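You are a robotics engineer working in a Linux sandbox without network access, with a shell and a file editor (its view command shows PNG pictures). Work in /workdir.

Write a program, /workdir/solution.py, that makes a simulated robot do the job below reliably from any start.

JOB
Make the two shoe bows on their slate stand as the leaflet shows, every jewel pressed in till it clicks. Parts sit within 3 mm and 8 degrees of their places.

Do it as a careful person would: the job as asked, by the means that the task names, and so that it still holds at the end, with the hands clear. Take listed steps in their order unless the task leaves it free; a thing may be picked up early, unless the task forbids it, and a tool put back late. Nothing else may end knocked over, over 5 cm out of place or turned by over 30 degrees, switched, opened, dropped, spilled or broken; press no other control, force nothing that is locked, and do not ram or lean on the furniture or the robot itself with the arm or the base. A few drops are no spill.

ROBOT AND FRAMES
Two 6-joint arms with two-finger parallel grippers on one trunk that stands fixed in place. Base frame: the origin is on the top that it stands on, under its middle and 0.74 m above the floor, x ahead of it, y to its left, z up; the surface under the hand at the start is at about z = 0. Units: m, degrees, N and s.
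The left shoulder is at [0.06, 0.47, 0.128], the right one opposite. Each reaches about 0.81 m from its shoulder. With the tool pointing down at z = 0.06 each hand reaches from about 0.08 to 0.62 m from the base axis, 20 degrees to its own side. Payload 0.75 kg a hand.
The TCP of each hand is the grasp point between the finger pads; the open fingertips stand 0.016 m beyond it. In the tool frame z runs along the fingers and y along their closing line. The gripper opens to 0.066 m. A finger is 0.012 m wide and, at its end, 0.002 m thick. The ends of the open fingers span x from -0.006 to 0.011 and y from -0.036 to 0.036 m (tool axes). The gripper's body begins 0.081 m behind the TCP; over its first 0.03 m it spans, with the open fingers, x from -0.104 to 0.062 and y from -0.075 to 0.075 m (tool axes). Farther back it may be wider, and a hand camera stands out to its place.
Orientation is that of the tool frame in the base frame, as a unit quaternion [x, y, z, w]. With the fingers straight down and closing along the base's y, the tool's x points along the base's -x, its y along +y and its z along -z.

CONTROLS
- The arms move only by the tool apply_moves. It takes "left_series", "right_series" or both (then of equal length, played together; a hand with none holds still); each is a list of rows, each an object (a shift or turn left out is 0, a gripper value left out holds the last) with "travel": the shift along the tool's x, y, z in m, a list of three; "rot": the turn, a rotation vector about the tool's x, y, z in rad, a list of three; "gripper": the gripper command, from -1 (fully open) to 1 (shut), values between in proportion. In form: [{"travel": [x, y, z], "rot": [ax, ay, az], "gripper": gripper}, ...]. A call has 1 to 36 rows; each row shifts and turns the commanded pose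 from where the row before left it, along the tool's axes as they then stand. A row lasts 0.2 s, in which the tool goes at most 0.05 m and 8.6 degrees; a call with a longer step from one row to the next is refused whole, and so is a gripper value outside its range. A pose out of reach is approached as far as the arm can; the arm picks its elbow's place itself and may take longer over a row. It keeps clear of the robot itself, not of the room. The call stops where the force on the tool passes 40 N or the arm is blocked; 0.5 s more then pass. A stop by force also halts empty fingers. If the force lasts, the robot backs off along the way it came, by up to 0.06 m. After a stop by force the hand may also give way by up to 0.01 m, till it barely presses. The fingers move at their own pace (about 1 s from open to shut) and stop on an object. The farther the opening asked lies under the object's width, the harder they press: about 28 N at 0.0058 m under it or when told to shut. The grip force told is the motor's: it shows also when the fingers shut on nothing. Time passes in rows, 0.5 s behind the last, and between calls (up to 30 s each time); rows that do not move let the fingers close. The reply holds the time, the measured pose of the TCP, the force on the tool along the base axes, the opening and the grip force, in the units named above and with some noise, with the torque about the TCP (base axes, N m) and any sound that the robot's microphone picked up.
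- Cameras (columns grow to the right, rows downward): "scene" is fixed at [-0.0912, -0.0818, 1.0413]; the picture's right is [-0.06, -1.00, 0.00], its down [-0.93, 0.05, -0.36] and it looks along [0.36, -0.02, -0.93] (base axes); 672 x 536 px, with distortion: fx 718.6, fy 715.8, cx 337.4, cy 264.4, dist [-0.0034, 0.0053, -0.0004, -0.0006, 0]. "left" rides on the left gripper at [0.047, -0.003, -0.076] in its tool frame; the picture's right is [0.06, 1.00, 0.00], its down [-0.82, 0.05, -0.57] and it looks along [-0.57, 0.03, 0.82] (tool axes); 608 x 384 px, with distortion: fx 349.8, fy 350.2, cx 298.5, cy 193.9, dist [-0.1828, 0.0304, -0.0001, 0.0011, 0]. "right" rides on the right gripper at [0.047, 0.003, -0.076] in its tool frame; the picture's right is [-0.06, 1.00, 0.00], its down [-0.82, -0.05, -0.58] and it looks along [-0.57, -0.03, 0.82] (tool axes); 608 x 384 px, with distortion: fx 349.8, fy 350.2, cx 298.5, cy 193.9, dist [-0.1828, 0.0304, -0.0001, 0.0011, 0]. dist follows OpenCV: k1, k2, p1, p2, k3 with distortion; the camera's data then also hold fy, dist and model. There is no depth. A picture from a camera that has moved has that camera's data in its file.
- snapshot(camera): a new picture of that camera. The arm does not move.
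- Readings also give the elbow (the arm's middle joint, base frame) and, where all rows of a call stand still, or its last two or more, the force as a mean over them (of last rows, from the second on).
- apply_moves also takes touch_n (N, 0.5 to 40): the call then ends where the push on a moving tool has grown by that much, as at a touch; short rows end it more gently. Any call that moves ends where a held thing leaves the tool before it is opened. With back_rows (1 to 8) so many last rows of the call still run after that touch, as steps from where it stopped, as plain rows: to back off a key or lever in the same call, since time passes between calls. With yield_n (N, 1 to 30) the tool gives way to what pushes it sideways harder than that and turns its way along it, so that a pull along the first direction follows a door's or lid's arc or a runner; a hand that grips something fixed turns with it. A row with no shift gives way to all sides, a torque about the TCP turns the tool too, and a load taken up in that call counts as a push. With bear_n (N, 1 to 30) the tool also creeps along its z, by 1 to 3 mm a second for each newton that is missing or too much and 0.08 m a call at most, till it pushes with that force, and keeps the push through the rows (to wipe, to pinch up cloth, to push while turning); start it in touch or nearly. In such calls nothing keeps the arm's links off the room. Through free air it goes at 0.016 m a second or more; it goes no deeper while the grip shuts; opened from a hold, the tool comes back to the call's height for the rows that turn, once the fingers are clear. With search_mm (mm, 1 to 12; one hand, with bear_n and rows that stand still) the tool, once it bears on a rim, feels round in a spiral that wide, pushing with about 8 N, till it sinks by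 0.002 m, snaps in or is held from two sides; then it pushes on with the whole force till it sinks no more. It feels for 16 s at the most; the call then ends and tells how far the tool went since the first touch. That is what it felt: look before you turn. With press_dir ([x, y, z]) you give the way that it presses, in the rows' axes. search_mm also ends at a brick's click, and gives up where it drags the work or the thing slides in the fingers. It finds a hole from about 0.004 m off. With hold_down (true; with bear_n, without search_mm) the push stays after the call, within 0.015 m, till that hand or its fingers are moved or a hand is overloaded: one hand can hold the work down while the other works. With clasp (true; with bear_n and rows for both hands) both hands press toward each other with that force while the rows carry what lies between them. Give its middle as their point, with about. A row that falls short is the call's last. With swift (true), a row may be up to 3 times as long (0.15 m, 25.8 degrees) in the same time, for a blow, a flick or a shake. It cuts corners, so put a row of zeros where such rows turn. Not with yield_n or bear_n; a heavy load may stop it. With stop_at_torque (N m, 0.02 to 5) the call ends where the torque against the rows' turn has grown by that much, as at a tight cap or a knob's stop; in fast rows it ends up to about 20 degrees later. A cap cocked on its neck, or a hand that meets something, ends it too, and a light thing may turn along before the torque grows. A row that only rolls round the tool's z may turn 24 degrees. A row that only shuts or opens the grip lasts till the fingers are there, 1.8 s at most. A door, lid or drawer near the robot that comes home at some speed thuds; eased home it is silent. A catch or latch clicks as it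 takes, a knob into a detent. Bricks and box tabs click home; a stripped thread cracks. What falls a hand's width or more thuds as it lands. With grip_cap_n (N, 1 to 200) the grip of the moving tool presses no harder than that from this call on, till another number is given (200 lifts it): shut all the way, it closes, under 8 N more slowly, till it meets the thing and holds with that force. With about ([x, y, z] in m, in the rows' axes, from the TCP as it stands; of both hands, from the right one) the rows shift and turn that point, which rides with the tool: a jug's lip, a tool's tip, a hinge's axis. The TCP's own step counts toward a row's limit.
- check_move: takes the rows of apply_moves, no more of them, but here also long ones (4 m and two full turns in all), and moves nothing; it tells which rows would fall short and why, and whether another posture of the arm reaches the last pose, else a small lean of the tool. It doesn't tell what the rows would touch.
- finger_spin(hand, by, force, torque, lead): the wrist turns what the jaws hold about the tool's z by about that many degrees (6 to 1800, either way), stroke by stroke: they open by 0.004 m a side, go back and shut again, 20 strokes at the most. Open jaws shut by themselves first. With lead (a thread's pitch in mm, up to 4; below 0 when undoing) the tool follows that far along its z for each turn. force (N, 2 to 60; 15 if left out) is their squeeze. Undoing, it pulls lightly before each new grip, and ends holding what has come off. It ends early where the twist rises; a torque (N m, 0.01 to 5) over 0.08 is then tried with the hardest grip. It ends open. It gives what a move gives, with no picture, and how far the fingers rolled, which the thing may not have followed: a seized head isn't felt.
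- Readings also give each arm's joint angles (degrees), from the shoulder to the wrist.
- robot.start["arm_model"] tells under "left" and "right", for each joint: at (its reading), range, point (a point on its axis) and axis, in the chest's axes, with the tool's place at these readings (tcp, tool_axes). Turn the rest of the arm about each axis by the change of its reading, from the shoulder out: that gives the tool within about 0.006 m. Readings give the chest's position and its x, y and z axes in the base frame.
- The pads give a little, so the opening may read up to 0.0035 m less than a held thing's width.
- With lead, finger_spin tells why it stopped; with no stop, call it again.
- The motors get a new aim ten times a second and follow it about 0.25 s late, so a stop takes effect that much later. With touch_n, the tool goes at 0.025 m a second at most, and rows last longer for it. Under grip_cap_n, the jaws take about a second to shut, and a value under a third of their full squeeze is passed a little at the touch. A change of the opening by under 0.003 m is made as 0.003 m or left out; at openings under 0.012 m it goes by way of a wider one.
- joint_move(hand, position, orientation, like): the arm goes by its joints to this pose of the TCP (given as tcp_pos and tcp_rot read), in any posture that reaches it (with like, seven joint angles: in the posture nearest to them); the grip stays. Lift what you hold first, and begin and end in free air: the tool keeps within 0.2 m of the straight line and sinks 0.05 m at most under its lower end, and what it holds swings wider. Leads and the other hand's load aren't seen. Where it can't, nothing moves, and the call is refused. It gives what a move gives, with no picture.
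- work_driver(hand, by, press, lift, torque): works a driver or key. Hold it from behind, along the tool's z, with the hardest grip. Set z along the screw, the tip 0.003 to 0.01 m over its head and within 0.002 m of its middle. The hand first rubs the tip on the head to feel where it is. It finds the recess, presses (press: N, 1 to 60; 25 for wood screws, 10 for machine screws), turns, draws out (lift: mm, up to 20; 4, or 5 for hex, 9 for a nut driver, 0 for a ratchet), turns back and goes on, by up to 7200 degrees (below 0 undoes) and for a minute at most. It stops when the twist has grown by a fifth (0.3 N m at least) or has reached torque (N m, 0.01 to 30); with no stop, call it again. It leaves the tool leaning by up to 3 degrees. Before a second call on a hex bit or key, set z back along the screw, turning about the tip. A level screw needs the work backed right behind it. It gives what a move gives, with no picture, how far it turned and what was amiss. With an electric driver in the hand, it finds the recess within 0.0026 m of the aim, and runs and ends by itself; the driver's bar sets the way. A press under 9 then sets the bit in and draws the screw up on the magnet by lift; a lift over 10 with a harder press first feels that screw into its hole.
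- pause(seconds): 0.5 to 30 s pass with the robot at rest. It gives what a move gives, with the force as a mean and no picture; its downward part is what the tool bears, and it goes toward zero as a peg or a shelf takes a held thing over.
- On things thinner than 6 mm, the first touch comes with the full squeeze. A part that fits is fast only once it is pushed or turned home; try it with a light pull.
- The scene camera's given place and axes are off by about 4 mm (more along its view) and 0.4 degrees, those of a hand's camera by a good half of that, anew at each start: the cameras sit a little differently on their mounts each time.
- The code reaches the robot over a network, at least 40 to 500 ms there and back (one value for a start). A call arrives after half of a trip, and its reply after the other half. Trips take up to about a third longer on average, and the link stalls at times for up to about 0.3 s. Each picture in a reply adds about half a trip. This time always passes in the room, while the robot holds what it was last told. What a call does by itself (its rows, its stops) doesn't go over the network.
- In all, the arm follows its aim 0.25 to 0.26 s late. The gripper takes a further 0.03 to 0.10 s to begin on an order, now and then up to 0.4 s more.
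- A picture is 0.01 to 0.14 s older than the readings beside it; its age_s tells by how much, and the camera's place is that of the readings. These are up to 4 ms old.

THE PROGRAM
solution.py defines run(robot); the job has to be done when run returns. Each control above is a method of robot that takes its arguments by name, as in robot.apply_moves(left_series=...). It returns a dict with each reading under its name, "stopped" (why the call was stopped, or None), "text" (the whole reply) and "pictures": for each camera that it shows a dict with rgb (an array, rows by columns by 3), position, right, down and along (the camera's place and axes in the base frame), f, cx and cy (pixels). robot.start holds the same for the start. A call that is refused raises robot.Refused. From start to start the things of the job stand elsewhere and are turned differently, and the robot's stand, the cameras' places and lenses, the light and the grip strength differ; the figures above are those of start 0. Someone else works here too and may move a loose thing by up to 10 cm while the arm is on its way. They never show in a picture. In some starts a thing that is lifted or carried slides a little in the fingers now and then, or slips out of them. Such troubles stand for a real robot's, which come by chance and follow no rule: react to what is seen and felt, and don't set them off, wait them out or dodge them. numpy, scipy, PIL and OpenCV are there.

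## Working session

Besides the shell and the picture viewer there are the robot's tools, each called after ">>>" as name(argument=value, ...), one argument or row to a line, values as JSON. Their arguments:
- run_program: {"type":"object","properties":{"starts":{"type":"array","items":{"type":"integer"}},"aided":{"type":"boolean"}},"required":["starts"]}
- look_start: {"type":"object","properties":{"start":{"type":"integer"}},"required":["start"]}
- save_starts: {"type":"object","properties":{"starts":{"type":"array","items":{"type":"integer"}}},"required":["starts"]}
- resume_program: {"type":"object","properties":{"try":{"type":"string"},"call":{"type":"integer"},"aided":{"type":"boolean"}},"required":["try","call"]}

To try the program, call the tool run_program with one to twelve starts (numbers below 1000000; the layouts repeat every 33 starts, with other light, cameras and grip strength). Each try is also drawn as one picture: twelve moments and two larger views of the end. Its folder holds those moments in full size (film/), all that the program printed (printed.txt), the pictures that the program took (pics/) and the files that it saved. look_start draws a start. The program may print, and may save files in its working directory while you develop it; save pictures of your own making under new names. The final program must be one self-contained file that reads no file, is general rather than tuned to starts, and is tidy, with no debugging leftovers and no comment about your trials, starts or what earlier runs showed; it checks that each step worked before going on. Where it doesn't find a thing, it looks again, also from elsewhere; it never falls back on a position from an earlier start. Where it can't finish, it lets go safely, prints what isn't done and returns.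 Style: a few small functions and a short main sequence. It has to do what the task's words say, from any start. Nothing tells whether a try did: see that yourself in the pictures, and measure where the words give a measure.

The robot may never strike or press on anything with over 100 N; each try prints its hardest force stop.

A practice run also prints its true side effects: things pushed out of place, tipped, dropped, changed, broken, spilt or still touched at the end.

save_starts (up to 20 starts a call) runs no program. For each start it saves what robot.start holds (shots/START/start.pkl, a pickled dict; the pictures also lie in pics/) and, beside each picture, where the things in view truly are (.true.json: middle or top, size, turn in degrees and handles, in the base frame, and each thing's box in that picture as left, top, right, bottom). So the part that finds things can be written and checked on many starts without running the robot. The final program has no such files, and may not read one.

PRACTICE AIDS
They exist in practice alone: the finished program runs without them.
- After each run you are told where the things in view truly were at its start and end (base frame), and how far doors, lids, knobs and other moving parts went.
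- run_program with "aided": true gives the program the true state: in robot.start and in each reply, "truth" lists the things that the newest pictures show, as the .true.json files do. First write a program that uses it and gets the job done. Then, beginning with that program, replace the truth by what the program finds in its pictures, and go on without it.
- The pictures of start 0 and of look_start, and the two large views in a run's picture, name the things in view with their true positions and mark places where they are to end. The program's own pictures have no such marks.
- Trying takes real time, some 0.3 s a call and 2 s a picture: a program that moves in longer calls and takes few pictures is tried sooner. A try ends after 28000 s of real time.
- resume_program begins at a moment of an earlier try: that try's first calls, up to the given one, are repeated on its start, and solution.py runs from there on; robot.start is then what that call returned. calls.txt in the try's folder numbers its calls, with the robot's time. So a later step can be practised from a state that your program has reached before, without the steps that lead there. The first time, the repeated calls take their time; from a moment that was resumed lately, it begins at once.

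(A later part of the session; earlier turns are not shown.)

```bash
cd /workdir; cat src/a_geometry.py src/d_arm.py src/e_motion.py
```

```text
import math
from collections import namedtuple
from itertools import chain, product
from operator import itemgetter

import cv2
import numpy as np
from scipy.ndimage import gaussian_filter1d, maximum_filter, median_filter
from scipy.spatial.transform import Rotation

cv2.setNumThreads(1)
MM, DEG = 0.001, np.pi / 180
X, Y, Z = np.eye(3)
first = itemgetter(0)


class Trouble(Exception):
    """A step did not work out as planned."""


# ---------------------------------------------------------------- rigid poses

def shift(x=0.0, y=0.0, z=0.0):
    pose = np.eye(4)
    pose[:3, 3] = x, y, z
    return pose


def turn(axis, degrees):
    pose = np.eye(4)
    pose[:3, :3] = cv2.Rodrigues(np.asarray(axis, float) * degrees * DEG)[0]
    return pose


def inverse(pose):
    back = np.eye(4)
    back[:3, :3] = pose[:3, :3].T
    back[:3, 3] = -pose[:3, 3] @ pose[:3, :3]
    return back


def carry(pose, points):
    return points @ pose[:3, :3].T + pose[:3, 3]


def nudge(pose, step):
    """Shift a pose by step[:3] and turn it about its own origin by step[3:]."""
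    moved = pose.copy()
    moved[:3, :3] = cv2.Rodrigues(np.array(step[3:], float))[0] @ pose[:3, :3]
    moved[:3, 3] += step[:3]
    return moved


def difference(pose, base):
    """The step that nudges base onto pose."""
    spin = Rotation.from_matrix(pose[:3, :3] @ base[:3, :3].T).as_rotvec()
    return np.r_[pose[:3, 3] - base[:3, 3], spin]


def raised(pose, height):
    return shift(z=height) @ pose


def length(vector):
    return np.linalg.norm(vector, axis=-1)


def unit(vector):
    return vector / (length(vector)[..., None] + 1e-12)


def heading(vector):
    return math.degrees(math.atan2(vector[1], vector[0]))


def tilt(pose):
    """Degrees between a pose's z axis and straight up."""
    return math.degrees(math.acos(np.clip(pose[2, 2], -1, 1)))


def level(pose, z=None):
    """A pose without its tilt, at its own height or the one given."""
    return shift(*pose[:2, 3], pose[2, 3] if z is None else z) @ turn(Z, heading(pose[:, 0]))


def trust(millimetres, degrees, frame=np.eye(4)):
    """Information matrix of a pose that is known to within these spreads along a frame's axes."""
    spread = np.r_[np.broadcast_to(millimetres, 3) * MM, np.broadcast_to(degrees, 3) * DEG]
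    axes = np.kron(np.eye(2), frame[:3, :3])
    return axes @ np.diag(spread ** -2.0) @ axes.T


def along(corners, spacing):
    """Points spread round a polygon, and the side's direction at each."""
    points, directions = [], []
    for a, b in zip(corners, np.roll(corners, -1, axis=0)):
        count = max(1, round(length(b - a) / spacing))
        points += [a + (b - a) * (k + 0.5) / count for k in range(count)]
        directions += [unit(b - a)] * count
    return np.array(points), np.array(directions)


def flat(points, z=0.0, x=0.0, y=0.0):
    """Points of a plan drawn in millimetres, as points in space."""
    points = np.asarray(points, float)
    return (np.c_[points, np.zeros(len(points))] + (x, y, z)) * MM


def oblong(half_x, half_y):
    return np.array([(-1, -1), (1, -1), (1, 1), (-1, 1)]) * (half_x, half_y)


def circle(radius, count=20):
    angles = np.arange(count) * 2 * np.pi / count
    return radius * np.c_[np.cos(angles), np.sin(angles)]


def hand(x, y, z, yaw=0.0, pitch=0.0):
    """A pose of the fingertips: pointing down, swung forward by pitch, turned by yaw."""
    return shift(x, y, z) @ turn(Z, yaw) @ turn(Y, 180 - pitch)


# ------------------------------------------------------------------- the arms

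class Linkage:
    """Closed-form kinematics of an arm: swing, shoulder, elbow and three wrist joints."""

    LOW = np.array([-168, -85, 18, -165, 14, -168])
    HIGH = np.array([168, 76, 160, 165, 121, 168])

    def __init__(self, model, chest):
        joints = np.array(model["point"])
        self.shoulder = joints[1] + chest
        self.upper, self.fore = length(joints[3] - joints[1]), length(joints[5] - joints[3])
        self.palm = length(model["tcp"] - joints[5])

    def pose(self, angles):
        swing, shoulder, elbow, twist, wrist, roll = angles
        return (shift(*self.shoulder) @ turn(Z, swing) @ turn(Y, shoulder) @ shift(z=self.upper)
                @ turn(Y, elbow) @ shift(z=self.fore) @ turn(Z, twist) @ turn(Y, wrist)
                @ turn(Z, roll) @ shift(z=self.palm))

    def angles(self, pose, bend=0.0):
        """The joint angles for a pose, or the nearest with the elbow bent this much at least."""
        wrist = pose[:3, 3] - self.palm * pose[:3, 2] - self.shoulder
        a, b = self.upper, self.fore
        elbow = math.acos(min(1, max(-1, (wrist @ wrist - a * a - b * b) / (2 * a * b))))
        elbow = max(elbow, bend * DEG)
        shoulder = (math.atan2(math.hypot(*wrist[:2]), wrist[2])
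                    - math.atan2(b * math.sin(elbow), a + b * math.cos(elbow)))
        swing = heading(wrist)
        rest = (turn(Z, swing) @ turn(Y, (shoulder + elbow) / DEG))[:3, :3].T @ pose[:3, :3]
        return np.array([swing, shoulder / DEG, elbow / DEG, heading(rest[:, 2]), tilt(rest),
                         heading(rest[2] * (-1, 1, 1))])


FINGER_EDGES = [((5, 0, 0), (-5, 0, 0), -Y, 0.2, 0.8, 6),
                ((5, 1.64, 0), (11, 14.75, -30), X, 0.05, 0.9, 14),
                ((-5, 0, 0), (-19, 3.87, -40), -Y, 0.1, 1.0, 14)]
FINGER_SHADE = np.array([(5, 0, 0), (5, 1.6, 0), (12.5, 18, -38), (20, 24, -48.6),
                         (20, 150, -48.6), (-33, 150, -80), (-33, 7.7, -80), (-5, 0, 0)]) * MM


def both_fingers(points, width):
    return [(points + Y * width / 2) * (1, side, 1) for side in (1, -1)]


def finger_outline(eye, view):
    for a, b, outward, first, last, count in FINGER_EDGES:
        side = np.subtract(b, a)
        points = (a + np.linspace(first, last, count)[:, None] * side) * MM
        for spots, mirror in zip(both_fingers(points, view.width), ((1, 1, 1), (1, -1, 1))):
            yield (darkness, spots, np.tile(unit(side) * mirror, (count, 1)),
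                   np.tile(outward * mirror, (count, 1)))


class Body:
    """Where an arm's fingertips truly are, learnt from its own pictures of the stage.

    The errors are the six joints' offsets, the place of the arm's foot and that of the tips.
    """

    TIPS = shift(3.0 * MM, 0, 16 * MM)
    SPREAD = np.r_[[3.0] * 6, 0.05, 0.05, 0.008, 0.5 * DEG, 0.5 * DEG, 6 * DEG,
                   [1.5 * MM] * 3, [0.3 * DEG] * 3]

    def __init__(self, start, side):
        self.link = Linkage(start["arm_model"][side], start["chest position"])
        self.foot, self.errors, self.doubt, self.sightings = np.eye(4), np.zeros(18), np.eye(18), []
        self.tint, self.paper = np.ones(3), []
        view = View(start["pictures"][side], start[side + "_width"])
        self.lens = inverse(read_pose(start, side)) @ view.read
        self.mount = inverse(self.TIPS) @ self.lens
        self.fit_mount([view])

    def fit_mount(self, views):
        """Place the camera on the hand by the fingers' edges in its pictures."""
        nominal = inverse(self.TIPS) @ self.lens
        poses = [(view.pose, view.free) for view in views]
        for view in views:
            view.pose, view.free = nominal, view.inside
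        fit = Fit(finger_outline, views, inverse(self.mount @ inverse(nominal)),
                  trust(5, 0.25) * len(views), (24, 16, 8, 4, 3), nominal[:3, 3])
        for view, (pose, free) in zip(views, poses):
            view.pose, view.free = pose, free
        if fit.share > 0.5:
            self.mount = inverse(fit.pose) @ nominal

    def tips(self, read, errors=None):
        errors = self.errors if errors is None else errors
        return (nudge(self.foot, errors[6:12]) @ self.link.pose(self.link.angles(read) + errors[:6])
                @ nudge(self.TIPS, errors[12:]))

    def angles_for(self, tips):
        """The joint readings with which the fingertips stand at a pose."""
        pose = (inverse(nudge(self.foot, self.errors[6:12])) @ tips
                @ inverse(nudge(self.TIPS, self.errors[12:])))
        return self.link.angles(pose, 8 + max(0, self.errors[2])) - self.errors[:6]

    def strain(self, tips):
        """How awkward a pose is for the arm; infinite where it is out of reach."""
        angles = self.angles_for(tips)
        if np.any((angles < Linkage.LOW) | (angles > Linkage.HIGH)):
            return math.inf
        _, _, elbow, twist, wrist, roll = abs(angles)
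        excess = np.array([(45 - elbow) / 10, (elbow - 130) / 12, twist / 60, (30 - wrist) / 10,
                           (wrist - 105) / 10, (roll - 100) / 50]).clip(0)
        return excess @ excess

    def place(self, view):
        """Give a view its camera's pose and hide the fingers in it."""
        view.pose, shade = self.mount, np.zeros_like(view.inside)
        for corners in both_fingers(FINGER_SHADE, view.width):
            cv2.fillPoly(shade, [np.int32(view.project(corners))], 1)
        view.free = view.inside & (1 - cv2.dilate(shade, np.ones((7, 7))))
        view.tips = self.tips(view.read @ inverse(self.lens))
        view.pose, view.tint = view.tips @ self.mount, self.tint
        return view

    def slopes(self, read):
        """How the fingertips move for one spread of each error."""
        here = self.tips(read)
        return np.array([difference(self.tips(read, self.errors + step * 0.01), here) * 100
                         for step in np.diag(self.SPREAD)]).T

    def learn(self, view, guess=np.eye(4)):
        """Match the stage in a view and bring the errors up to date with it."""
        read = self.place(view).read @ inverse(self.lens)
        slopes = self.slopes(read)
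        doubt = slopes @ self.doubt @ slopes.T + np.linalg.inv(trust(1, 0.2))
        widest = np.sqrt(np.trace(doubt[:3, :3])) * view.focal / view.pose[2, 3]
        reaches = [reach for reach in (26, 16) if reach < 5 * widest] + [9, 5, 3]
        starts = (0, -15, 15) if len(self.sightings) < 3 else (0,)
        fit = max((Fit(stage_outline, [view], shift(y=start * MM) @ guess, np.linalg.inv(doubt), reaches,
                       view.tips[:3, 3]) for start in starts), key=lambda fit: fit.matched)
        if fit.matched < 30 or fit.share < 0.45:
            return False
        noise = 4 * np.linalg.inv(fit.information + trust(100, 30)) + np.linalg.inv(trust(0.15, 0.03))
        self.sightings.append((read, slopes, inverse(fit.pose) @ view.pose, np.linalg.inv(noise)))
        self.adjust()
        rgb, free = self.place(view).sample(view.project(BARE_PAPER))
        self.paper += list(rgb[free] * view.tint / rgb[free].mean(1, keepdims=True))
        self.tint = np.median(self.paper, 0) if self.paper else self.tint
        return True

    def adjust(self):
        if len(self.sightings) < 10:
            self.sightings = [(read, self.slopes(read), *rest) for read, _, *rest in self.sightings]
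        for _ in range(3):
            normal, pull = np.eye(18), self.errors / self.SPREAD
            for read, slopes, camera, information in self.sightings:
                miss = difference(self.tips(read), camera @ inverse(self.mount))
                weighed = slopes.T @ information / math.sqrt(1 + miss @ information @ miss / 25)
                normal += weighed @ slopes
                pull += weighed @ miss
            self.doubt = np.linalg.inv(normal)
            self.errors = self.errors - self.doubt @ pull * self.SPREAD


def read_pose(reading, side):
    pose = shift(*reading[side + "_tcp_pos"])
    pose[:3, :3] = Rotation.from_quat(reading[side + "_tcp_rot"]).as_matrix()
    return pose


class Arm(Body):
    """Moves one arm in the slate's frame and takes its pictures."""

    OPEN = 66 * MM

    def __init__(self, robot, side):
        super().__init__(robot.start, side)
        self.robot, self.side, self.sign = robot, side, 1 if side == "left" else -1
        self.snaps, self.lead = 0, np.zeros(6)
        self.load, self.held = None, np.eye(4)  # the part in the fingers, and its pose between them
        self.note(robot.start)
        self.aim = self.read

    def note(self, reading):
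        self.stopped, self.read = reading.get("stopped"), read_pose(reading, self.side)
        self.width, self.force = reading[self.side + "_width"], np.array(reading[self.side + "_ft_force"])
        self.snaps += any(sound in str(reading.get("heard")) for sound in ("snap", "click"))

    @property
    def here(self):
        return self.tips(self.read)

    def send(self, aims, width=None, **options):
        """Lead the command through poses given as the robot reads them."""
        for start in range(0, len(aims), 36):
            rows = []
            for aim in aims[start:start + 36]:
                step = difference(inverse(self.aim) @ aim, np.eye(4))
                rows.append({"travel": step[:3].tolist(), "rot": step[3:].tolist()})
                if width is not None:
                    rows[-1]["gripper"] = float(np.clip(1 - 2 * width / self.OPEN, -1, 1))
                self.aim = aim
            self.note(self.robot.apply_moves(**{self.side + "_series": rows}, **options))
            if self.stopped and not options:
                self.aim = self.read
                raise Trouble(f"the {self.side} arm was stopped: {self.stopped}")

    def grip(self, width):
        self.send([self.aim], width)

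    def sink(self, depth, **options):
        """Lower the command straight down, or raise it for a depth below zero."""
        count = math.ceil(abs(depth) / (5 * MM) + 1e-6)
        self.send([raised(self.aim, -depth * (k + 1) / count) for k in range(count)], **options)

    def line(self, start, goal, stride):
        """Poses on a straight way, turning the way round that the wrist allows."""
        step, ends = difference(goal, start), (self.link.angles(start), self.link.angles(goal))
        wide = abs(ends[1] - ends[0])[3:].max() > 40
        count = max(1, math.ceil(length(step[:3]) / stride), math.ceil(length(step[3:]) / (8 * DEG)))
        for count in range(count, count + 60):
            poses = []
            for part in np.arange(1, count + 1) / count:
                pose = nudge(start, step * part)
                if wide:
                    pose[:3, :3] = self.link.pose(ends[0] + (ends[1] - ends[0]) * part)[:3, :3]
                poses.append(self.link.pose(self.link.angles(pose, 7)))
            steps = np.array([difference(b, a) for a, b in zip([start] + poses, poses)])
            if length(steps[:, 3:]).max() < 8.3 * DEG and length(steps[:, :3]).max() < 0.048:
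                return poses
        raise Trouble("the arm has no smooth way there")

    def through(self, postures):
        aims = [self.aim]
        for angles in postures:
            aims += self.line(aims[-1], self.link.pose(angles), 0.04)
        return aims[1:]

    def move(self, *goals, width=None):
        """Take the fingertips through these poses."""
        self.send(self.through(map(self.angles_for, goals)), width)

    def swoop(self, goal, *before, width=None):
        """Come down on a pose with every joint turning one known way, so that friction repeats."""
        slack = self.angles_for(raised(goal, 32 * MM)) + (1.2, 0, 0, 1.5, 0, 1.5)
        descent = [self.angles_for(raised(goal, height * MM)) for height in (24, 15, 7, 2, 0, 0)]
        self.send(self.through([self.angles_for(pose) for pose in before]
                               + [angles + self.lead for angles in [slack, slack] + descent]), width)
        self.lead = np.clip(self.link.angles(self.aim) - self.link.angles(self.read), -6, 6)

    def settle(self, goal, within):
        """Repeat the swoop till the fingertips stand this near to a pose."""
        for tries in range(6):
            miss = difference(goal, self.here)
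            if length(miss[:2]) < within * (1 + tries / 4) and abs(miss[2]) < 1.5 * MM and length(miss[3:]) < DEG:
                break
            self.swoop(goal, raised(self.here, 12 * MM))

    def picture(self):
        picture = self.robot.snapshot(camera=self.side)["pictures"][self.side]
        view = View(picture, self.width)
        self.read = view.read @ inverse(self.lens)
        return self.place(view)

    def vantage(self, target, distance, yaw, pitch):
        """The pose from which a target shows just beyond the fingertips, so far from them."""
        pose = hand(*target, yaw, pitch)
        return pose @ shift(*unit(self.mount[:3, 3]) * distance)
```

```bash
cd /workdir; cat src/b_view.py src/c_stage.py src/f_kinds.py
```

```text
# ------------------------------------------------------- pictures and fitting

class View:
    """A hand camera's picture without its lens distortion, and where it was taken."""

    SIZE = (760, 460)

    def __init__(self, picture, width):
        self.focal, self.centre = picture["f"], np.array(self.SIZE) / 2
        lens = np.array([[picture["f"], 0, picture["cx"]],
                         [0, picture["fy"], picture["cy"]], [0, 0, 1]])
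        pinhole = np.array([[self.focal, 0, self.centre[0]],
                            [0, self.focal, self.centre[1]], [0, 0, 1]])
        maps = cv2.initUndistortRectifyMap(lens, np.array(picture["dist"], float), None,
                                           pinhole, self.SIZE, cv2.CV_32FC1)
        rgb = np.ascontiguousarray(picture["rgb"][..., :3], np.uint8)
        self.rgb = cv2.remap(rgb, *maps, cv2.INTER_CUBIC, borderMode=cv2.BORDER_REPLICATE)
        inside = cv2.remap(np.ones(rgb.shape[:2], np.uint8), *maps, cv2.INTER_NEAREST)
        self.inside = self.free = cv2.erode(inside, np.ones((3, 3)))
        self.grey, self.tint = np.percentile(rgb[::4, ::4].mean(2), 92), np.ones(3)
        self.width = width
        self.read = shift(*picture["position"])
        axes = np.stack([picture[name] for name in ("right", "down", "along")], 1)
        self.read[:3, :3] = Rotation.from_matrix(axes).as_matrix()
        self.pose = self.read

    def project(self, points):
        seen = (points - self.pose[:3, 3]) @ self.pose[:3, :3]
        return seen[..., :2] / np.maximum(seen[..., 2:], 1e-3) * self.focal + self.centre

    def cast(self, pixel, z):
        """The point at height z that a pixel shows."""
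        ray = self.pose[:3, :3] @ np.r_[(pixel - self.centre) / self.focal, 1]
        return self.pose[:3, 3] + ray * (z - self.pose[2, 3]) / min(ray[2], -1e-3)

    def sample(self, pixels):
        """Colours, with the paper as white, and whether the fingers leave them in view."""
        grid = np.clip(pixels, -9, 9999).astype(np.float32).reshape(len(pixels), -1, 2)
        rgb = cv2.remap(self.rgb, grid, None, cv2.INTER_LINEAR) / np.float32(self.grey * self.tint)
        free = cv2.remap(self.free, grid, None, cv2.INTER_NEAREST) > 0
        return rgb.reshape(*pixels.shape[:-1], 3), free.reshape(pixels.shape[:-1])

    def hide(self, points, margin):
        """Leave these points and a margin round them out of all that is sought in this view."""
        pixels = np.int32(self.project(points))
        pixels = pixels[((pixels >= 0) & (pixels < self.SIZE)).all(1)]
        if len(pixels):
            gap = np.ones_like(self.free)
            gap[pixels[:, 1], pixels[:, 0]] = 0
            radius = margin * self.focal / length(points.mean(0) - self.pose[:3, 3])
            self.free = self.free & (cv2.distanceTransform(gap, cv2.DIST_L2, 3) > radius)

    def edges(self, tone, points, tangents, outward, reach):
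        """Seek the steepest fall of tone across each point of an outline."""
        pixels = self.project(points)
        ahead = unit(self.project(points + tangents * 1e-4) - pixels)
        across = ahead[:, ::-1] * (-1, 1)
        across *= np.sign(((self.project(points + outward * 1e-4) - pixels) * across).sum(1))[:, None]
        offsets = np.arange(-reach - 3, reach + 3.1, 0.5)
        lines = pixels[:, None] + offsets[:, None] * across[:, None]
        rgb, free = self.sample(lines[:, None] + np.arange(-2, 3)[:, None, None] * ahead[:, None, None])
        fall = -2 * gaussian_filter1d(tone(rgb.mean(1)), 2, axis=1, order=1)
        free = cv2.erode(free.all(1).astype(np.uint8), np.ones((1, 7))) > 0
        fall[~free] = 0
        fall[:, :5] = fall[:, -5:] = 0
        best = (fall * (1 - 0.4 * (offsets / (reach + 1)) ** 2)).argmax(1).clip(1, len(offsets) - 2)
        before, peak, after = (fall[np.arange(len(best)), best + k] for k in (-1, 0, 1))
        found = (peak > 0.02) & (before > 0) & (after > 0)
        fine = np.clip(0.25 * (before - after) / np.minimum(before - 2 * peak + after, -1e-9), -0.5, 0.5)
        offset = offsets[best] + fine
        return free[:, len(offsets) // 2], found, pixels + offset[:, None] * across, across

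    def slopes(self, points, across, pivot):
        """How far the points move across their edges for a step about the pivot."""
        seen = (points - self.pose[:3, 3]) @ self.pose[:3, :3]
        slope = np.c_[across, -(across * seen[:, :2]).sum(1) / seen[:, 2]]
        slope = slope * (self.focal / seen[:, 2:]) @ self.pose[:3, :3].T
        return np.c_[slope, np.cross(points - pivot, slope)]


class Fit:
    """Lay a thing's outline on the edges in the views, starting from a guessed pose.

    outline(eye, view) lists (tone, points, tangents, outward) in the thing's frame.
    """

    def __init__(self, outline, views, guess, prior, reaches, pivot=None):
        hinge = shift(*(guess[:3, 3] if pivot is None else pivot))
        step, self.pose = np.zeros(6), guess
        for reach in reaches:
            hits = [hit for view in views for hit in self.gather(outline, view, reach)]
            spread = max(reach / 4, 0.7)
            for _ in range(4):
                self.information, pull, self.matched = np.zeros((6, 6)), prior @ step, 0
                for view, _, points, pixels, across, bleeds in hits:
                    points = carry(self.pose, points)
                    miss = ((view.project(points) - pixels) * across).sum(1)
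                    slopes = view.slopes(points, across, hinge[:3, 3] + step[:3])
                    if bleeds and len(miss):
                        miss -= np.clip(np.median(miss), -1.5, 1.5)
                    weights = (spread * (1 + (miss / spread) ** 2 / 2)) ** -2
                    if bleeds:
                        slopes -= weights @ slopes / (weights.sum() + 2)
                    self.information += slopes.T @ (slopes * weights[:, None])
                    pull += slopes.T @ (weights * miss)
                    self.matched += (abs(miss) < 1.3).sum()
                step -= np.linalg.solve(self.information + prior, pull)
                self.pose = nudge(hinge, step) @ inverse(hinge) @ guess
        self.share = self.matched / max(1, sum(hit[1] for hit in hits))

    def gather(self, outline, view, reach):
        eye = carry(inverse(self.pose), view.pose[:3, 3])
        axes = self.pose[:3, :3].T
        for tone, points, tangents, outward in outline(eye, view):
            if len(points):
                shown, found, pixels, across = view.edges(
                    tone, carry(self.pose, points), tangents @ axes, outward @ axes, reach)
                yield view, shown.sum(), points[found], pixels[found], across[found], hasattr(tone, "bleeds")


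def silhouette(rim, depth, eye):
    """The outline of a plate: its top rim, or its foot where a side faces the eye."""
    points, tangents = rim
    outward = np.cross(tangents, Z)
    facing = ((eye - points) * outward).sum(1) > 0
    return points - np.outer(facing, Z) * depth, tangents, outward


def darkness(rgb):
    return -rgb.mean(-1) ** 2.2


def blackness(rgb):
    dark = darkness(rgb)
    return 0.35 * dark / (0.02 - dark.min(-1, keepdims=True))


def lightness(rgb):
    return 2 * rgb.mean(-1)


def paleness(rgb):
    return 3 * (rgb[..., 2] - rgb[..., 0]) / (rgb.sum(-1) + 0.1)


# ------------------------------------------------------------------ the stage
# All places are in the slate's frame: the origin lies on the table under the
# slate's middle, x points away from the robot and y to its left.

BOARD_TOP, SLATE_TOP, PEG_TOP, POST_TOP = 10.0, 21.1, 30.6, 46.0
SLATE = flat(oblong(57.5, 165), SLATE_TOP)
BOARD = flat(oblong(140, 380), BOARD_TOP, x=62)
PAPER = flat(oblong(134.2, 374.2), BOARD_TOP, x=62)
POST_X, POST_Y = 17.5, 83.0
POSTS = [flat(oblong(6.5, 4.5), POST_TOP, POST_X, y) for y in (POST_Y, -POST_Y)]
LEAFLET_FOOT, LEAFLET_HALF, LEAFLET_SLOPE = 230.5 * MM, 235 * MM, 1.38
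PEGS = [flat(circle(9, 14), PEG_TOP, 20, y) for y in (-133, -33, 33, 133)]
BARE_PAPER = flat([(x, y) for x, y in product(range(-60, 190, 12), range(-360, 361, 12))
                   if x > 75 or abs(y) > 185], BOARD_TOP)
SLATE_RIM, PAPER_RIM = along(SLATE, 5 * MM), along(PAPER, 12 * MM)


def slate_outline(eye, view):
    return [(blackness, *silhouette(SLATE_RIM, (SLATE_TOP - BOARD_TOP) * MM, eye))]


def stage_outline(eye, view):
    return slate_outline(eye, view) + [(paleness, *silhouette(PAPER_RIM, 0, eye))]


def best_stamp(image, plan, cell, margins, yaws):
    """Score, row, column and yaw at which an outline best covers what is bright in an image."""
    half = int(length(plan).max() * MM / cell) + margins[-1] + 1
    best = (-1, 0, 0, 0)
    for yaw in yaws:
        stamp = np.zeros((2 * half + 1,) * 2, np.uint8)
        corners = carry(turn(Z, yaw), flat(plan))[:, 1::-1] / cell + half
        cv2.fillPoly(stamp, [np.int32(corners * 16)], 1, shift=4)
        near, far = (cv2.dilate(stamp, np.ones((2 * margin + 1,) * 2)) for margin in margins)
        kernel = np.float32(stamp / stamp.sum() - (far - near) / (far - near).sum())
        score = cv2.filter2D(np.float32(image), -1, kernel, borderType=cv2.BORDER_CONSTANT)
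        best = max(best, (score.max(), *np.unravel_index(score.argmax(), score.shape), yaw))
    return best


def seek_slate(view):
    """Find the dark oblong in a picture whose camera is only roughly known."""
    steps = np.arange(-150, 151) * 4 * MM
    x, y = np.meshgrid(steps + view.pose[0, 3], steps + view.pose[1, 3], indexing="ij")
    rgb, free = view.sample(view.project(np.dstack([x, y, np.full_like(x, SLATE_TOP * MM)])))
    dark = np.clip((0.62 - rgb.mean(-1)) / 0.12, -1, 1) - 2 * (np.ptp(rgb, axis=-1) > 0.22)
    score, row, column, yaw = best_stamp(np.maximum(dark, -1) * free, SLATE[:, :2] / MM, 4 * MM, (0, 4),
                                         range(-40, 41, 2))
    return score / 2, shift(x[row, column], y[row, column]) @ turn(Z, yaw)


# ------------------------------------------------------------------ the parts
# A part's frame has its origin in the middle of its foot (or hole) and z up.

def colour(hue, span, strength):
    """A tone that goes from 0 to 1 where a picture has this hue."""
    def tone(rgb):
        h, s, v = cv2.cvtColor(np.float32(rgb).reshape(1, -1, 3), cv2.COLOR_RGB2HSV)[0].T
        near = np.clip((span - abs((h - hue + 180) % 360 - 180)) / 8 + 0.5, 0, 1)
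        return (near * np.clip((s * v / (v + 0.04) - strength) / 0.3 + 0.5, 0, 1)).reshape(rgb.shape[:-1])
    tone.bleeds = True  # the colour ends a little short of a thing's true edge, or beyond it
    return tone


def filled(outline, heights):
    """Points that fill an outline at these heights."""
    grid = np.array(list(product(np.arange(-70, 70.1, 1.4), repeat=2)))
    contour = np.float32(outline)
    grid = grid[[cv2.pointPolygonTest(contour, tuple(point), False) > 0 for point in grid]]
    edge = along(flat(outline), 1.4 * MM)[0][:, :2] / MM
    return np.vstack([flat(np.vstack([grid, edge]), height) for height in heights])


class Plate:
    """A tail or a bow."""

    def __init__(self, name, count, tone, plan, thickness, rings, turns, grips):
        self.name, self.count, self.tone, self.plan = name, count, tone, plan
        self.thickness, self.turns, self.grips = thickness * MM, turns, grips
        self.rim = along(flat(plan, BEVEL), 2.5 * MM)
        self.rings = [along(flat(circle(radius)[::way], RING_TOP, x), 3 * MM)
                      for x, inner in rings for radius, way in ((inner, 1), (inner + 2, -1))]
        self.cloud = filled(plan, (0, RING_TOP if rings else thickness))
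        self.middle, self.waist = self.cloud.mean(0), 4.5 * MM

    def outline(self, eye, view):
        edges = [silhouette(self.rim, (BEVEL - 0.3) * MM, eye)] + [silhouette(ring, 0, eye) for ring in self.rings]
        return [(self.tone, *map(np.vstack, zip(*edges)))]


class Jewel:
    """A mirror-bright body under a coloured crown, as a stack of rings."""

    def __init__(self, name, count, tone, girdle, shoulder, table, turns, grips):
        self.name, self.count, self.tone, self.turns, self.grips = name, count, tone, turns, grips
        self.plan, self.round = girdle, len(girdle) > 4
        self.cloud = np.vstack([filled(girdle, (0, 5, 10)), filled(shoulder, [13.3]), filled(table, [16])])
        self.middle, self.waist = np.array([0, 0, 7 * MM]), 5.5 * MM
        fillet = 1.0 if self.round else 0.3
        rings = np.array([flat(girdle * 0, 0), flat(girdle - fillet * unit(girdle)), flat(girdle, fillet),
                          flat(girdle, 10), flat(shoulder, 13.3), flat(table, 16), flat(table * 0, 16)])
        ahead = np.roll(rings, -1, axis=1)
        areas = np.cross(ahead[:-1] - rings[1:], ahead[1:] - rings[:-1]) / 2
        edges = [(rings[k, i], ahead[k, i], areas[k - 1, i], areas[k, i], k in (1, 3))
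                 for k in range(1, 6) for i in range(len(girdle))]
        edges += [(rings[k, i], rings[k + 1, i], areas[k, i - 1], areas[k, i], not self.round)
                  for k in range(2, 5) for i in range(len(girdle))]
        if not self.round:
            socket = flat(oblong(4.4, 6.4))
            edges += [(socket[i - 1], socket[i], -Z, -Z, True) for i in range(4)]
        self.points, self.tangents, *self.sides, self.sharp = map(np.array, zip(*[
            (a + (b - a) * (k + 0.5) / count, (b - a) / count, *rest) for a, b, *rest in edges
            for count in [math.ceil(length(b - a) / (2.5 * MM))] for k in range(count)]))
        parts = [0.5] if self.round else np.arange(0.1, 1, 0.2)
        belts = 0.55 * rings[3:6] + 0.45 * rings[4:]
        self.spots = np.vstack([belts + (np.roll(belts, -1, axis=1) - belts) * part
                                for part in parts]).reshape(-1, 3)
        self.areas = np.tile(areas[3:].reshape(-1, 3), (len(parts), 1)) / len(parts)
        self.girth, self.area = length(ahead[3] - rings[3]).sum(), areas[3:, :, 2].sum()


def mirrored(half, axis):
    return np.vstack([half, np.multiply(half, axis)[::-1]])


BEVEL, RING_TOP, INNER_RING, OUTER_RING = 8.0, 11.7, 26.0, 50.0
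GOLD_TONE = colour(53, 13, 0.46)
TAIL_PLAN = mirrored([(0.1, -16.2), (17.9, -60.2), (26.3, -47.4), (40, -51.8), (12, 13.2)], (-1, 1))
BOW_PLAN = mirrored(mirrored([(64.5, 0.1), (66, 12), (64, 22.5), (58, 27.8), (45, 27.7), (28, 22),
                              (11, 12.7)], (-1, 1)), (1, -1))
BOW_RINGS = [(side * x, radius) for side in (1, -1) for x, radius in ((INNER_RING, 7.3), (OUTER_RING, 9.8))]
TAIL = Plate("tail", 2, GOLD_TONE, TAIL_PLAN, 9, [], [0],
             [(side * 19.7, -32.7, side * 22.7 + way, 22.5, 36) for side in (1, -1) for way in (90, -90)])
RED, BLUE = (Plate(name, 1, tone, BOW_PLAN, 10, BOW_RINGS, [0, 180], [(0, 0, 0, 26, 46)])
             for name, tone in (("red bow", colour(2, 18, 0.42)), ("blue bow", colour(220, 25, 0.44))))
KNOT = Jewel("knot jewel", 2, colour(320, 28, 0.28), oblong(11, 14), oblong(8.8, 11.8), oblong(5.8, 8.8),
             [0, 180], [(0, 0, 0, 28, 44), (0, 0, 90, 22, 38)])
GREEN, YELLOW = (Jewel(name, 4, tone, circle(radius), circle(0.82 * radius), circle(0.52 * radius),
                       range(0, 360, 15), [(0, 0, 0, 2 * radius, 2 * radius + 16)])
                 for name, tone, radius in (("green jewel", colour(140, 40, 0.35), 7),
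                                            ("yellow jewel", GOLD_TONE, 9.5)))
KINDS = TAIL, RED, BLUE, KNOT, GREEN, YELLOW


class Part:
    def __init__(self, kind, pose):
        self.kind, self.pose, self.place = kind, pose, None

    @property
    def middle(self):
        return carry(self.pose, self.kind.middle)

    @property
    def cloud(self):
        return carry(self.pose, self.kind.cloud)

    def gap(self, spot):
        return length(self.cloud[:, :2] - spot[:2]).min()

    def hide(self, view, margin=3 * MM):
        view.hide(self.cloud, margin)


class Place:
    """Where a part belongs: on a post, or in a ring of the bow that sits at another place.

    entry is the height over the place at which the part first meets the post or ring,
    and bite the height at which it has been caught by it.
    """

    def __init__(self, kind, side, height, entry, bite, carrier=None, ring=0):
        self.kind, self.carrier, self.ring = kind, carrier, ring * MM
        self.height, self.entry, self.bite = height * MM, entry * MM, bite * MM
        self.spot = np.array([POST_X, side * POST_Y - ring, height]) * MM


def leaflet_steps():
    """The places, step by step as the leaflet shows them, each from right to left."""
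    bows = {side: Place(kind, side, 30.3, 15.7, 10) for side, kind in ((-1, BLUE), (1, RED))}
    rings = lambda kind, x: [Place(kind, side, 40.3, 1.7, 1.3, bows[side], way * x)
                             for side in (-1, 1) for way in (1, -1)]
    return [[Place(TAIL, side, SLATE_TOP, 24.9, 19) for side in (-1, 1)], list(bows.values()),
            [Place(KNOT, side, 40.3, 5.7, 1.7) for side in (-1, 1)],
            rings(GREEN, INNER_RING), rings(YELLOW, OUTER_RING)]
```

```bash
cd /workdir; cat src/g_jewels.py src/h_ground.py src/i_find.py src/j_cell.py
```

```text
# ------------------------------------------------------ how a jewel is lying

class Glimpse:
    """A cut-out of a view round a spot, as maps of its edges' directions and of a crown's colour."""

    HALF, PER_METRE = 90, 3000

    def __init__(self, view, spot, kind, blur):
        self.view, self.middle = view, view.project(spot)
        self.zoom = self.PER_METRE * carry(inverse(view.pose), spot)[2] / view.focal
        steps = np.arange(-self.HALF, self.HALF + 1) / self.zoom
        rgb, free = view.sample(np.dstack(np.meshgrid(steps, steps)) + self.middle)
        soft = cv2.GaussianBlur(np.log(rgb + 0.12), (0, 0), max(0.9, 0.8 * self.zoom))
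        down, right = np.gradient(soft * max(1, self.zoom), axis=(0, 1))
        xx, xy, yy = (np.mean(a * b, -1) for a, b in ((right, right), (right, down), (down, down)))
        energy = xx + yy + 0.018 ** 2
        tone = kind.tone(rgb)
        crown = tone - (1 - tone) * np.clip((rgb.max(-1) - 0.12) / 0.25, 0, 1)
        maps = np.dstack([(yy - xx) / energy, -2 * xy / energy, crown]) * free[..., None]
        self.maps = cv2.GaussianBlur(np.float32(maps), (0, 0), blur * self.PER_METRE)
        self.shown = free[60:-60, 60:-60].mean()

    def project(self, points):
        return (self.view.project(points) - self.middle) * self.zoom + self.HALF

    def score(self, kind, pose, shifts):
        """How well a jewel at a pose, and at each shift from it, explains the cut-out."""
        eye = unit(carry(inverse(pose), self.view.pose[:3, 3]) - kind.middle)
        one, other = (side @ eye > 0 for side in kind.sides)
        shown, facing = (one != other) | (kind.sharp & one), kind.areas @ eye > 0
        pixels = self.project(carry(pose, np.vstack([kind.points[shown], kind.spots[facing]])))
        ends = self.project(carry(pose, kind.points[shown] + kind.tangents[shown]))
        run = (ends - pixels[:len(ends)]) @ (1, 1j) / (kind.girth * self.PER_METRE)
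        doubled = run * run / (abs(run) + 1e-9)
        weights = np.zeros((len(pixels), 3), np.float32)
        weights[:len(run), 0], weights[:len(run), 1] = doubled.real, doubled.imag
        weights[len(run):, 2] = kind.areas[facing] @ eye / kind.area
        moves = self.project(carry(pose, kind.middle) + np.vstack([[0, 0, 0], shifts]))
        grid = np.float32(moves[1:] - moves[0])[:, None] + np.float32(pixels)
        found = cv2.remap(self.maps, grid, None, cv2.INTER_LINEAR)
        return found.reshape(len(shifts), -1) @ weights.ravel() - 0.12 * abs(run).sum()


def lattice(reach, step, heights=(0,)):
    steps = np.arange(-round(reach / step), round(reach / step) + 1) * step
    return np.array(list(product(steps, steps, heights)))


def lowest(kind, pose):
    return (kind.cloud @ pose[2, :3]).min() + pose[2, 3]


def best_shift(kind, glimpses, pose, shifts, floor):
    scores = sum(glimpse.score(kind, pose, shifts) for glimpse in glimpses)
    scores /= max(0.5, sum(glimpse.shown for glimpse in glimpses))
    scores -= 0.1 * np.maximum(0, (floor - lowest(kind, pose) - shifts[:, 2]) / MM - 1)
    return scores.max(), shift(*shifts[scores.argmax()]) @ pose


def polish(kind, glimpses, pose, axes, rise, floor):
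    """Climb to the best pose nearby, turning about these axes by less and less."""
    for angle in (8, 8, 4, 4, 2):
        step = angle / 12 * MM
        shifts = lattice(2 * step, step, (0, step, -step) if rise else (0,))
        for axis in axes or [Z]:
            pivot = shift(*carry(pose, kind.middle))
            turned = [pivot @ turn(axis, way) @ inverse(pivot) @ pose
                      for way in ((0, angle, -angle) if axes else (0,))]
            score, pose = max((best_shift(kind, glimpses, pose, shifts, floor) for pose in turned), key=first)
    return score, pose


def attitudes(kind, tipped):
    """Ways that a jewel may be turned."""
    for lean in range(0, 181 if tipped else 1, 15):
        for swing in np.linspace(0, 360, max(1, round(24 * math.sin(lean * DEG))), endpoint=False):
            for spin in [0] if kind.round else range(0, 180, 15):
                yield turn(Z, swing) @ turn(Y, lean) @ turn(Z, spin)


def seek_jewel(kind, views, spot, floors, reach, tipped):
    """The score and pose of a jewel that rests on one of the floors near a spot."""
    coarse, fine = ([Glimpse(view, spot, kind, blur * MM) for view in views] for blur in (0.7, 0.3))
    shifts = lattice(reach, 1.5 * MM, floors)
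    found = []
    for attitude in attitudes(kind, tipped):
        middle = carry(attitude, kind.middle)
        pose = shift(*spot[:2] - middle[:2], -lowest(kind, attitude)) @ attitude
        found.append(best_shift(kind, coarse, pose, shifts, min(floors)))
    axes = [X, Y] * tipped + [Z] * (tipped or not kind.round)
    found = sorted(found, key=first)[-12 if tipped else -2:]
    return max((polish(kind, fine, pose, axes, tipped, min(floors)) for _, pose in found), key=first)


# ------------------------------------------------------------- keeping clear

def section(depth, back, front, inner, outer, spacing):
    corners = flat([(back, inner), (front, inner), (front, outer), (back, outer)], -depth)
    return np.vstack([corners, along(corners, spacing * MM)[0]])


FINGER = np.vstack([section(0, -6, 6, 0, 2.5, 3), section(5, -7, 6.5, 0, 4, 3),
                    section(10, -9, 7.5, 0, 6, 3), section(18, -12, 9, 0.5, 9.5, 4),
                    section(30, -16, 11, 1.5, 15, 5), section(48, -22, 20, 3, 24, 8)])
PALM = np.vstack([section(70, -30, 25, -60, 60, 20), section(85, 30, 68, -22, 22, 15),
                  section(97, -107, 59, -75, 75, 18), section(97, -60, 20, -35, 35, 25),
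                  section(130, -107, 62, -75, 75, 25), section(216, -55, 55, -55, 55, 30)])


class Ground:
    """A map of the heights that the hands have to stay above."""

    CELL, CORNER, SHAPE = 2 * MM, np.array([-0.42, -0.8]), (450, 800)

    def __init__(self, arms, slate, parts):
        x, y = np.indices(self.SHAPE) * self.CELL + self.CORNER[:, None, None]
        self.height = np.clip((x - LEAFLET_FOOT) * LEAFLET_SLOPE, 0, 0.23) * (abs(y) < LEAFLET_HALF)
        self.height[abs(y) > 0.47] = 0.118
        trunk = arms[0].foot
        for spot, radius, top in [(trunk[:3, 3], 0.055, 1.0)] + [
                (carry(trunk, arm.link.shoulder), 0.11, 0.2) for arm in arms]:
            self.height[np.hypot(x - spot[0], y - spot[1]) < radius] = top
        self.height, self.grown = np.float32(self.height), {}
        self.add_top(BOARD)
        for top in [SLATE] + PEGS + POSTS:
            self.add_top(carry(slate, top))
        for cloud in (part.cloud for part in parts):
            np.maximum.at(self.height, self.cells(cloud), cloud[:, 2])

    def cells(self, points):
        cells = np.rint((points[:, :2] - self.CORNER) / self.CELL).astype(int)
        return tuple(np.clip(cells, 0, np.subtract(self.SHAPE, 1)).T)

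    def add_top(self, corners):
        cv2.fillPoly(self.height, [np.int32(self.cells(corners)[::-1]).T.copy()], corners[0, 2])

    def heights(self, points, margin):
        """The height of whatever lies within a margin (in cells) of the points."""
        if margin not in self.grown:
            disc = cv2.getStructuringElement(cv2.MORPH_ELLIPSE, (2 * margin + 1,) * 2)
            self.grown[margin] = cv2.dilate(self.height, disc)
        return self.grown[margin][self.cells(points)]

    def above(self, points, margin):
        return (points[:, 2] - self.heights(points, margin)).min()

    def room(self, tips, width, margin):
        """The height left under a hand that is open this wide."""
        fingers = carry(tips, np.vstack(both_fingers(FINGER, width)))
        return min(self.above(fingers, margin), self.above(carry(tips, PALM), max(margin, 4)) - 4 * MM)


# --------------------------------------------------------- finding the parts

class Plan:
    """The views laid flat on the table and blended, without the leaflet and the robot."""

    CELL = 2 * MM

    def __init__(self, views, ground, z):
        x, y = np.meshgrid(np.arange(-0.28, 0.34, self.CELL), np.arange(-0.52, 0.52, self.CELL), indexing="ij")
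        self.points, self.layers = np.dstack([x, y, np.full_like(x, z)]), []
        self.open = ground.heights(self.points.reshape(-1, 3), 2).reshape(x.shape) < 0.15
        behind = (x - LEAFLET_FOOT) * LEAFLET_SLOPE - z
        for view in views:
            eye = view.pose[:3, 3]
            before = eye[2] - (eye[0] - LEAFLET_FOOT) * LEAFLET_SLOPE
            crossing = eye[1] + (y - eye[1]) * before / np.maximum(before + behind, 1e-3)
            printed = (behind > 8 * MM) & (abs(crossing) < LEAFLET_HALF)
            steep = (eye[2] - z) / length(self.points - eye)
            self.layers.append((view, np.float32(view.project(self.points)),
                                np.float32(steep ** 6 / (eye[2] - z) ** 2 * ~printed)))

    def blend(self, tone):
        total, weights = 0, 0.05
        for view, pixels, weight in self.layers:
            rgb, free = view.sample(pixels)
            total, weights = total + tone(rgb) * weight * free, weights + weight * free
        return np.float32(total / weights * self.open)

    def peaks(self, image, least):
        """The spots where an image is brightest, the best first."""
        image = cv2.GaussianBlur(image, (0, 0), 1.7)
        top = (image == maximum_filter(image, 9)) & (image > least)
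        return self.points[top][np.argsort(-image[top])]


def oddness(rgb):
    """What stands out from the stage, whose edges run along the rows of a plan."""
    r, g, b = np.moveaxis(np.log(rgb + 0.1), -1, 0)
    bands = [np.uint8(np.clip(128 + 90 * band, 0, 255)) for band in ((r + g + b) / 9, b - r, g - r)]
    return np.minimum(length(np.dstack([band / 90 - median_filter(band, (1, 31)) / 90 for band in bands])), 0.3)


def nearest_views(views, spot, count):
    """The views that show a spot best."""
    def clearness(view):
        ray = view.pose[:3, 3] - spot
        return view.sample(view.project(spot + flat(circle(8, 8))))[1].mean() ** 2 * ray[2] / (ray @ ray)
    return [view for view in sorted(views, key=clearness)[-count:] if clearness(view) > 0]


def find_plate(kind, plan, views, ground):
    score, row, column, yaw = best_stamp(plan.blend(kind.tone), kind.plan, plan.CELL, (1, 4),
                                         range(0, 360 // len(kind.turns), 6))
    if score < 0.3:
        return None
    pose = shift(*plan.points[row, column, :2]) @ turn(Z, yaw)
    pose = raised(pose, np.percentile(ground.heights(carry(pose, kind.cloud), 0), 60))
    fit = Fit(kind.outline, nearest_views(views, pose[:3, 3], 5), pose, trust(5, 6), (9, 6, 4, 3),
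              carry(pose, kind.middle))
    return Part(kind, fit.pose) if fit.share > 0.4 else None


def settled(kind, pose, floors):
    """A jewel's pose, made exactly upright, face down or on its side where it nearly is."""
    lean = tilt(pose)
    rest = 90 * round(lean / 90)
    if abs(lean - rest) > 12:
        return pose
    pivot = shift(*carry(pose, kind.middle))
    pose = pivot @ turn(unit(np.cross(Z, pose[:3, 2])), rest - lean) @ inverse(pivot) @ pose
    drops = floors - lowest(kind, pose)
    return raised(pose, drops[abs(drops).argmin()].clip(-2 * MM, 2 * MM))


def find_jewel(kinds, views, spot, ground, tipped):
    """The jewel of these kinds that best explains the views of a spot, and its score."""
    floors = np.unique(ground.heights(spot + lattice(9 * MM, 3 * MM), 0).round(3))[:3]
    found = [(*seek_jewel(kind, views, spot, floors, 7.5 * MM, tipped), kind) for kind in kinds]
    score, pose, kind = max(found, key=first)
    return score, Part(kind, settled(kind, pose, floors))


def odd_spots(views, stage):
    """Spots where something small lies, those at the leaflet's foot first."""
    plan = Plan(views, stage, 0.012)
    odd = plan.blend(oddness)
    spots = plan.peaks(odd - median_filter(odd, (21, 1)), 0.04)
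    spots = spots[stage.heights(spots, 0) < 0.045][:24]
    return sorted(spots, key=lambda spot: abs(spot[0] - LEAFLET_FOOT) > 0.02)
# ------------------------------------------------- the two arms at their table

TOUR = [((0.13, 0.08), 0.17, 0, -10), ((0.13, 0.30), 0.2, 0, -10), ((-0.07, 0.3), 0.2, 0, -20),
        ((-0.13, 0.12), 0.2, 0, -30), ((-0.04, 0.14), 0.11, 0, -20), ((0.02, 0.08), 0.12, 60, -10),
        ((0.02, 0.08), 0.11, -90, 10), ((0.21, 0.06), 0.12, -45, 20), ((0.21, 0.19), 0.12, 0, 10)]
CLOSE_UPS = [(0, 20), (-60, 30), (40, 30)]


class Cell:
    """The two arms and what they know of the table."""

    def __init__(self, robot):
        self.arms = [Arm(robot, "right"), Arm(robot, "left")]
        self.slate, self.parts, self.active = np.eye(4), [], self.arms[1]
        for arm in self.arms:
            arm.foot = shift(-0.28, 0.08)

    def ground(self, without=None):
        return Ground(self.arms, self.slate, [part for part in self.parts if part is not without])

    def missing(self):
        return [kind for kind in KINDS if sum(part.kind is kind for part in self.parts) < kind.count]

    def part_at(self, place):
        return next((part for part in self.parts if place and part.place is place), None)

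    def goal(self, place):
        if place.carrier:
            return level(self.part_at(place.carrier).pose @ shift(place.ring, 0, place.height - place.carrier.height))
        return level(self.slate @ shift(*place.spot) @ turn(Z, -90))

    def rest(self, arm):
        self.travel(arm, arm.foot @ hand(0.25, 0.4 * arm.sign, 0.2), self.ground())

    def use(self, arm):
        """Send the other arm out of the way."""
        if self.active is not arm:
            self.rest(self.active)
        self.active = arm

    def way(self, arm, goal, ground):
        """Two poses, over the hand and over the goal, between which the way is low but clear."""
        here = arm.here
        width = arm.width if arm.load else Arm.OPEN
        for height in np.arange(0.03, 0.3, 0.01):
            ends = [raised(pose, max(0, height - pose[2, 3])) for pose in (here, goal)]
            reads = [arm.link.pose(arm.angles_for(end)) for end in ends]
            poses = [arm.tips(read) for read in reads[:1] + arm.line(*reads, 0.01)]
            if all(ground.room(pose, width, 5) > 0.02 and (
                    not arm.load or ground.above(carry(pose @ arm.held, arm.load.kind.cloud), 5) > 0.02)
                   for pose in poses):
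                break
        return ends

    def travel(self, arm, goal, ground):
        arm.move(*self.way(arm, goal, ground), goal, width=Arm.OPEN)

    def look(self, arm, target, distance, yaw, pitch):
        """A view of a target from the pose nearest to the one asked that the arm can take."""
        ground = self.ground()
        choices = product(range(-180, 180, 15), range(-30, 51, 10), (1, 0.75, 1.3))
        for swing, lean, scale in sorted(choices, key=lambda c: abs(c[0]) / 2 + abs(c[1] - pitch) + 50 * abs(c[2] - 1)):
            pose = arm.vantage(target, distance * scale, yaw + swing, lean)
            if arm.strain(pose) < math.inf and ground.room(pose, Arm.OPEN, 5) > 0.015:
                self.use(arm)
                self.travel(arm, pose, ground)
                return [arm.picture()]
        return []

    def tour(self, arm, swing=0):
        """Views of the arm's half of the table, one by one."""
        for (x, y), distance, yaw, pitch in TOUR:
            yield from self.look(arm, (x, y * arm.sign, 0.02), distance, (yaw + swing) * arm.sign, pitch)

    def orient(self, arm):
        """Take a first view of the stage, and learn from it roughly where the arm stands."""
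        for aside in (0.02, 0.12, -0.08):
            for view in self.look(arm, (0, aside * arm.sign, 0.02), 0.2, 0, -10):
                score, slate = seek_slate(view)
                if score < 0.4:
                    continue
                if arm is self.arms[0]:
                    centre = shift(*-slate[:3, 3])
                    slate = centre @ slate
                    for each in self.arms:
                        each.foot = centre @ each.foot
                if arm.learn(view, slate):
                    return view
        raise Trouble("the slate is not to be seen")

    def calibrate(self):
        """Teach each arm where its fingertips truly are, and give the views taken for it."""
        views = []
        for arm in self.arms:
            own = [self.orient(arm)]
            for view in self.tour(arm):
                own.append(view)
                arm.learn(view)
            arm.fit_mount(own)
            arm.adjust()
            views += map(arm.place, own)
        return views

    def close_ups(self, spot):
        """Three near views of a spot from different sides."""
        arm = self.arms[int(spot[1] > self.arms[0].foot[1, 3])]
        views = [view for yaw, pitch in CLOSE_UPS for view in self.look(arm, spot, 0.05, yaw * arm.sign, pitch)]
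        for part, view in product(self.parts, views):
            if length(part.middle - spot) > 12 * MM:
                part.hide(view)
        return views

    def take_stock(self, views):
        """Find all parts that are not in their places yet."""
        def add(part):
            self.parts.append(part)
            for view in views:
                part.hide(view)

        placed, self.parts = [part for part in self.parts if part.place], []
        for part in placed:
            add(part)
        stage = self.ground()
        plan, suspects = Plan(views, stage, 0.02), []
        for kind in self.missing():
            if isinstance(kind, Plate):
                while kind in self.missing() and (part := find_plate(kind, plan, views, self.ground())):
                    add(part)
                continue
            for spot in plan.peaks(plan.blend(kind.tone), 0.25)[:kind.count + 2]:
                if kind in self.missing():
                    score, part = find_jewel([kind], nearest_views(views, spot, 3), spot, self.ground(), False)
                    add(part) if score > 0.8 else suspects.append(spot)
        if self.missing():
            for spot in suspects + odd_spots(views, stage):
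                if part := self.find_tipped(views, spot):
                    add(part)

    def find_tipped(self, views, spot):
        """A missing jewel that lies on its side or face near a spot, if there is one."""
        kinds = [kind for kind in self.missing() if isinstance(kind, Jewel)]
        if not kinds or any(part.gap(spot) < 8 * MM for part in self.parts):
            return None
        score, part = find_jewel(kinds, nearest_views(views, spot, 3), spot, self.ground(), True)
        if score < 0.55:
            return None
        score, part = find_jewel(kinds, self.close_ups(part.middle), part.middle, self.ground(), True)
        return part if score > 0.7 else None
```

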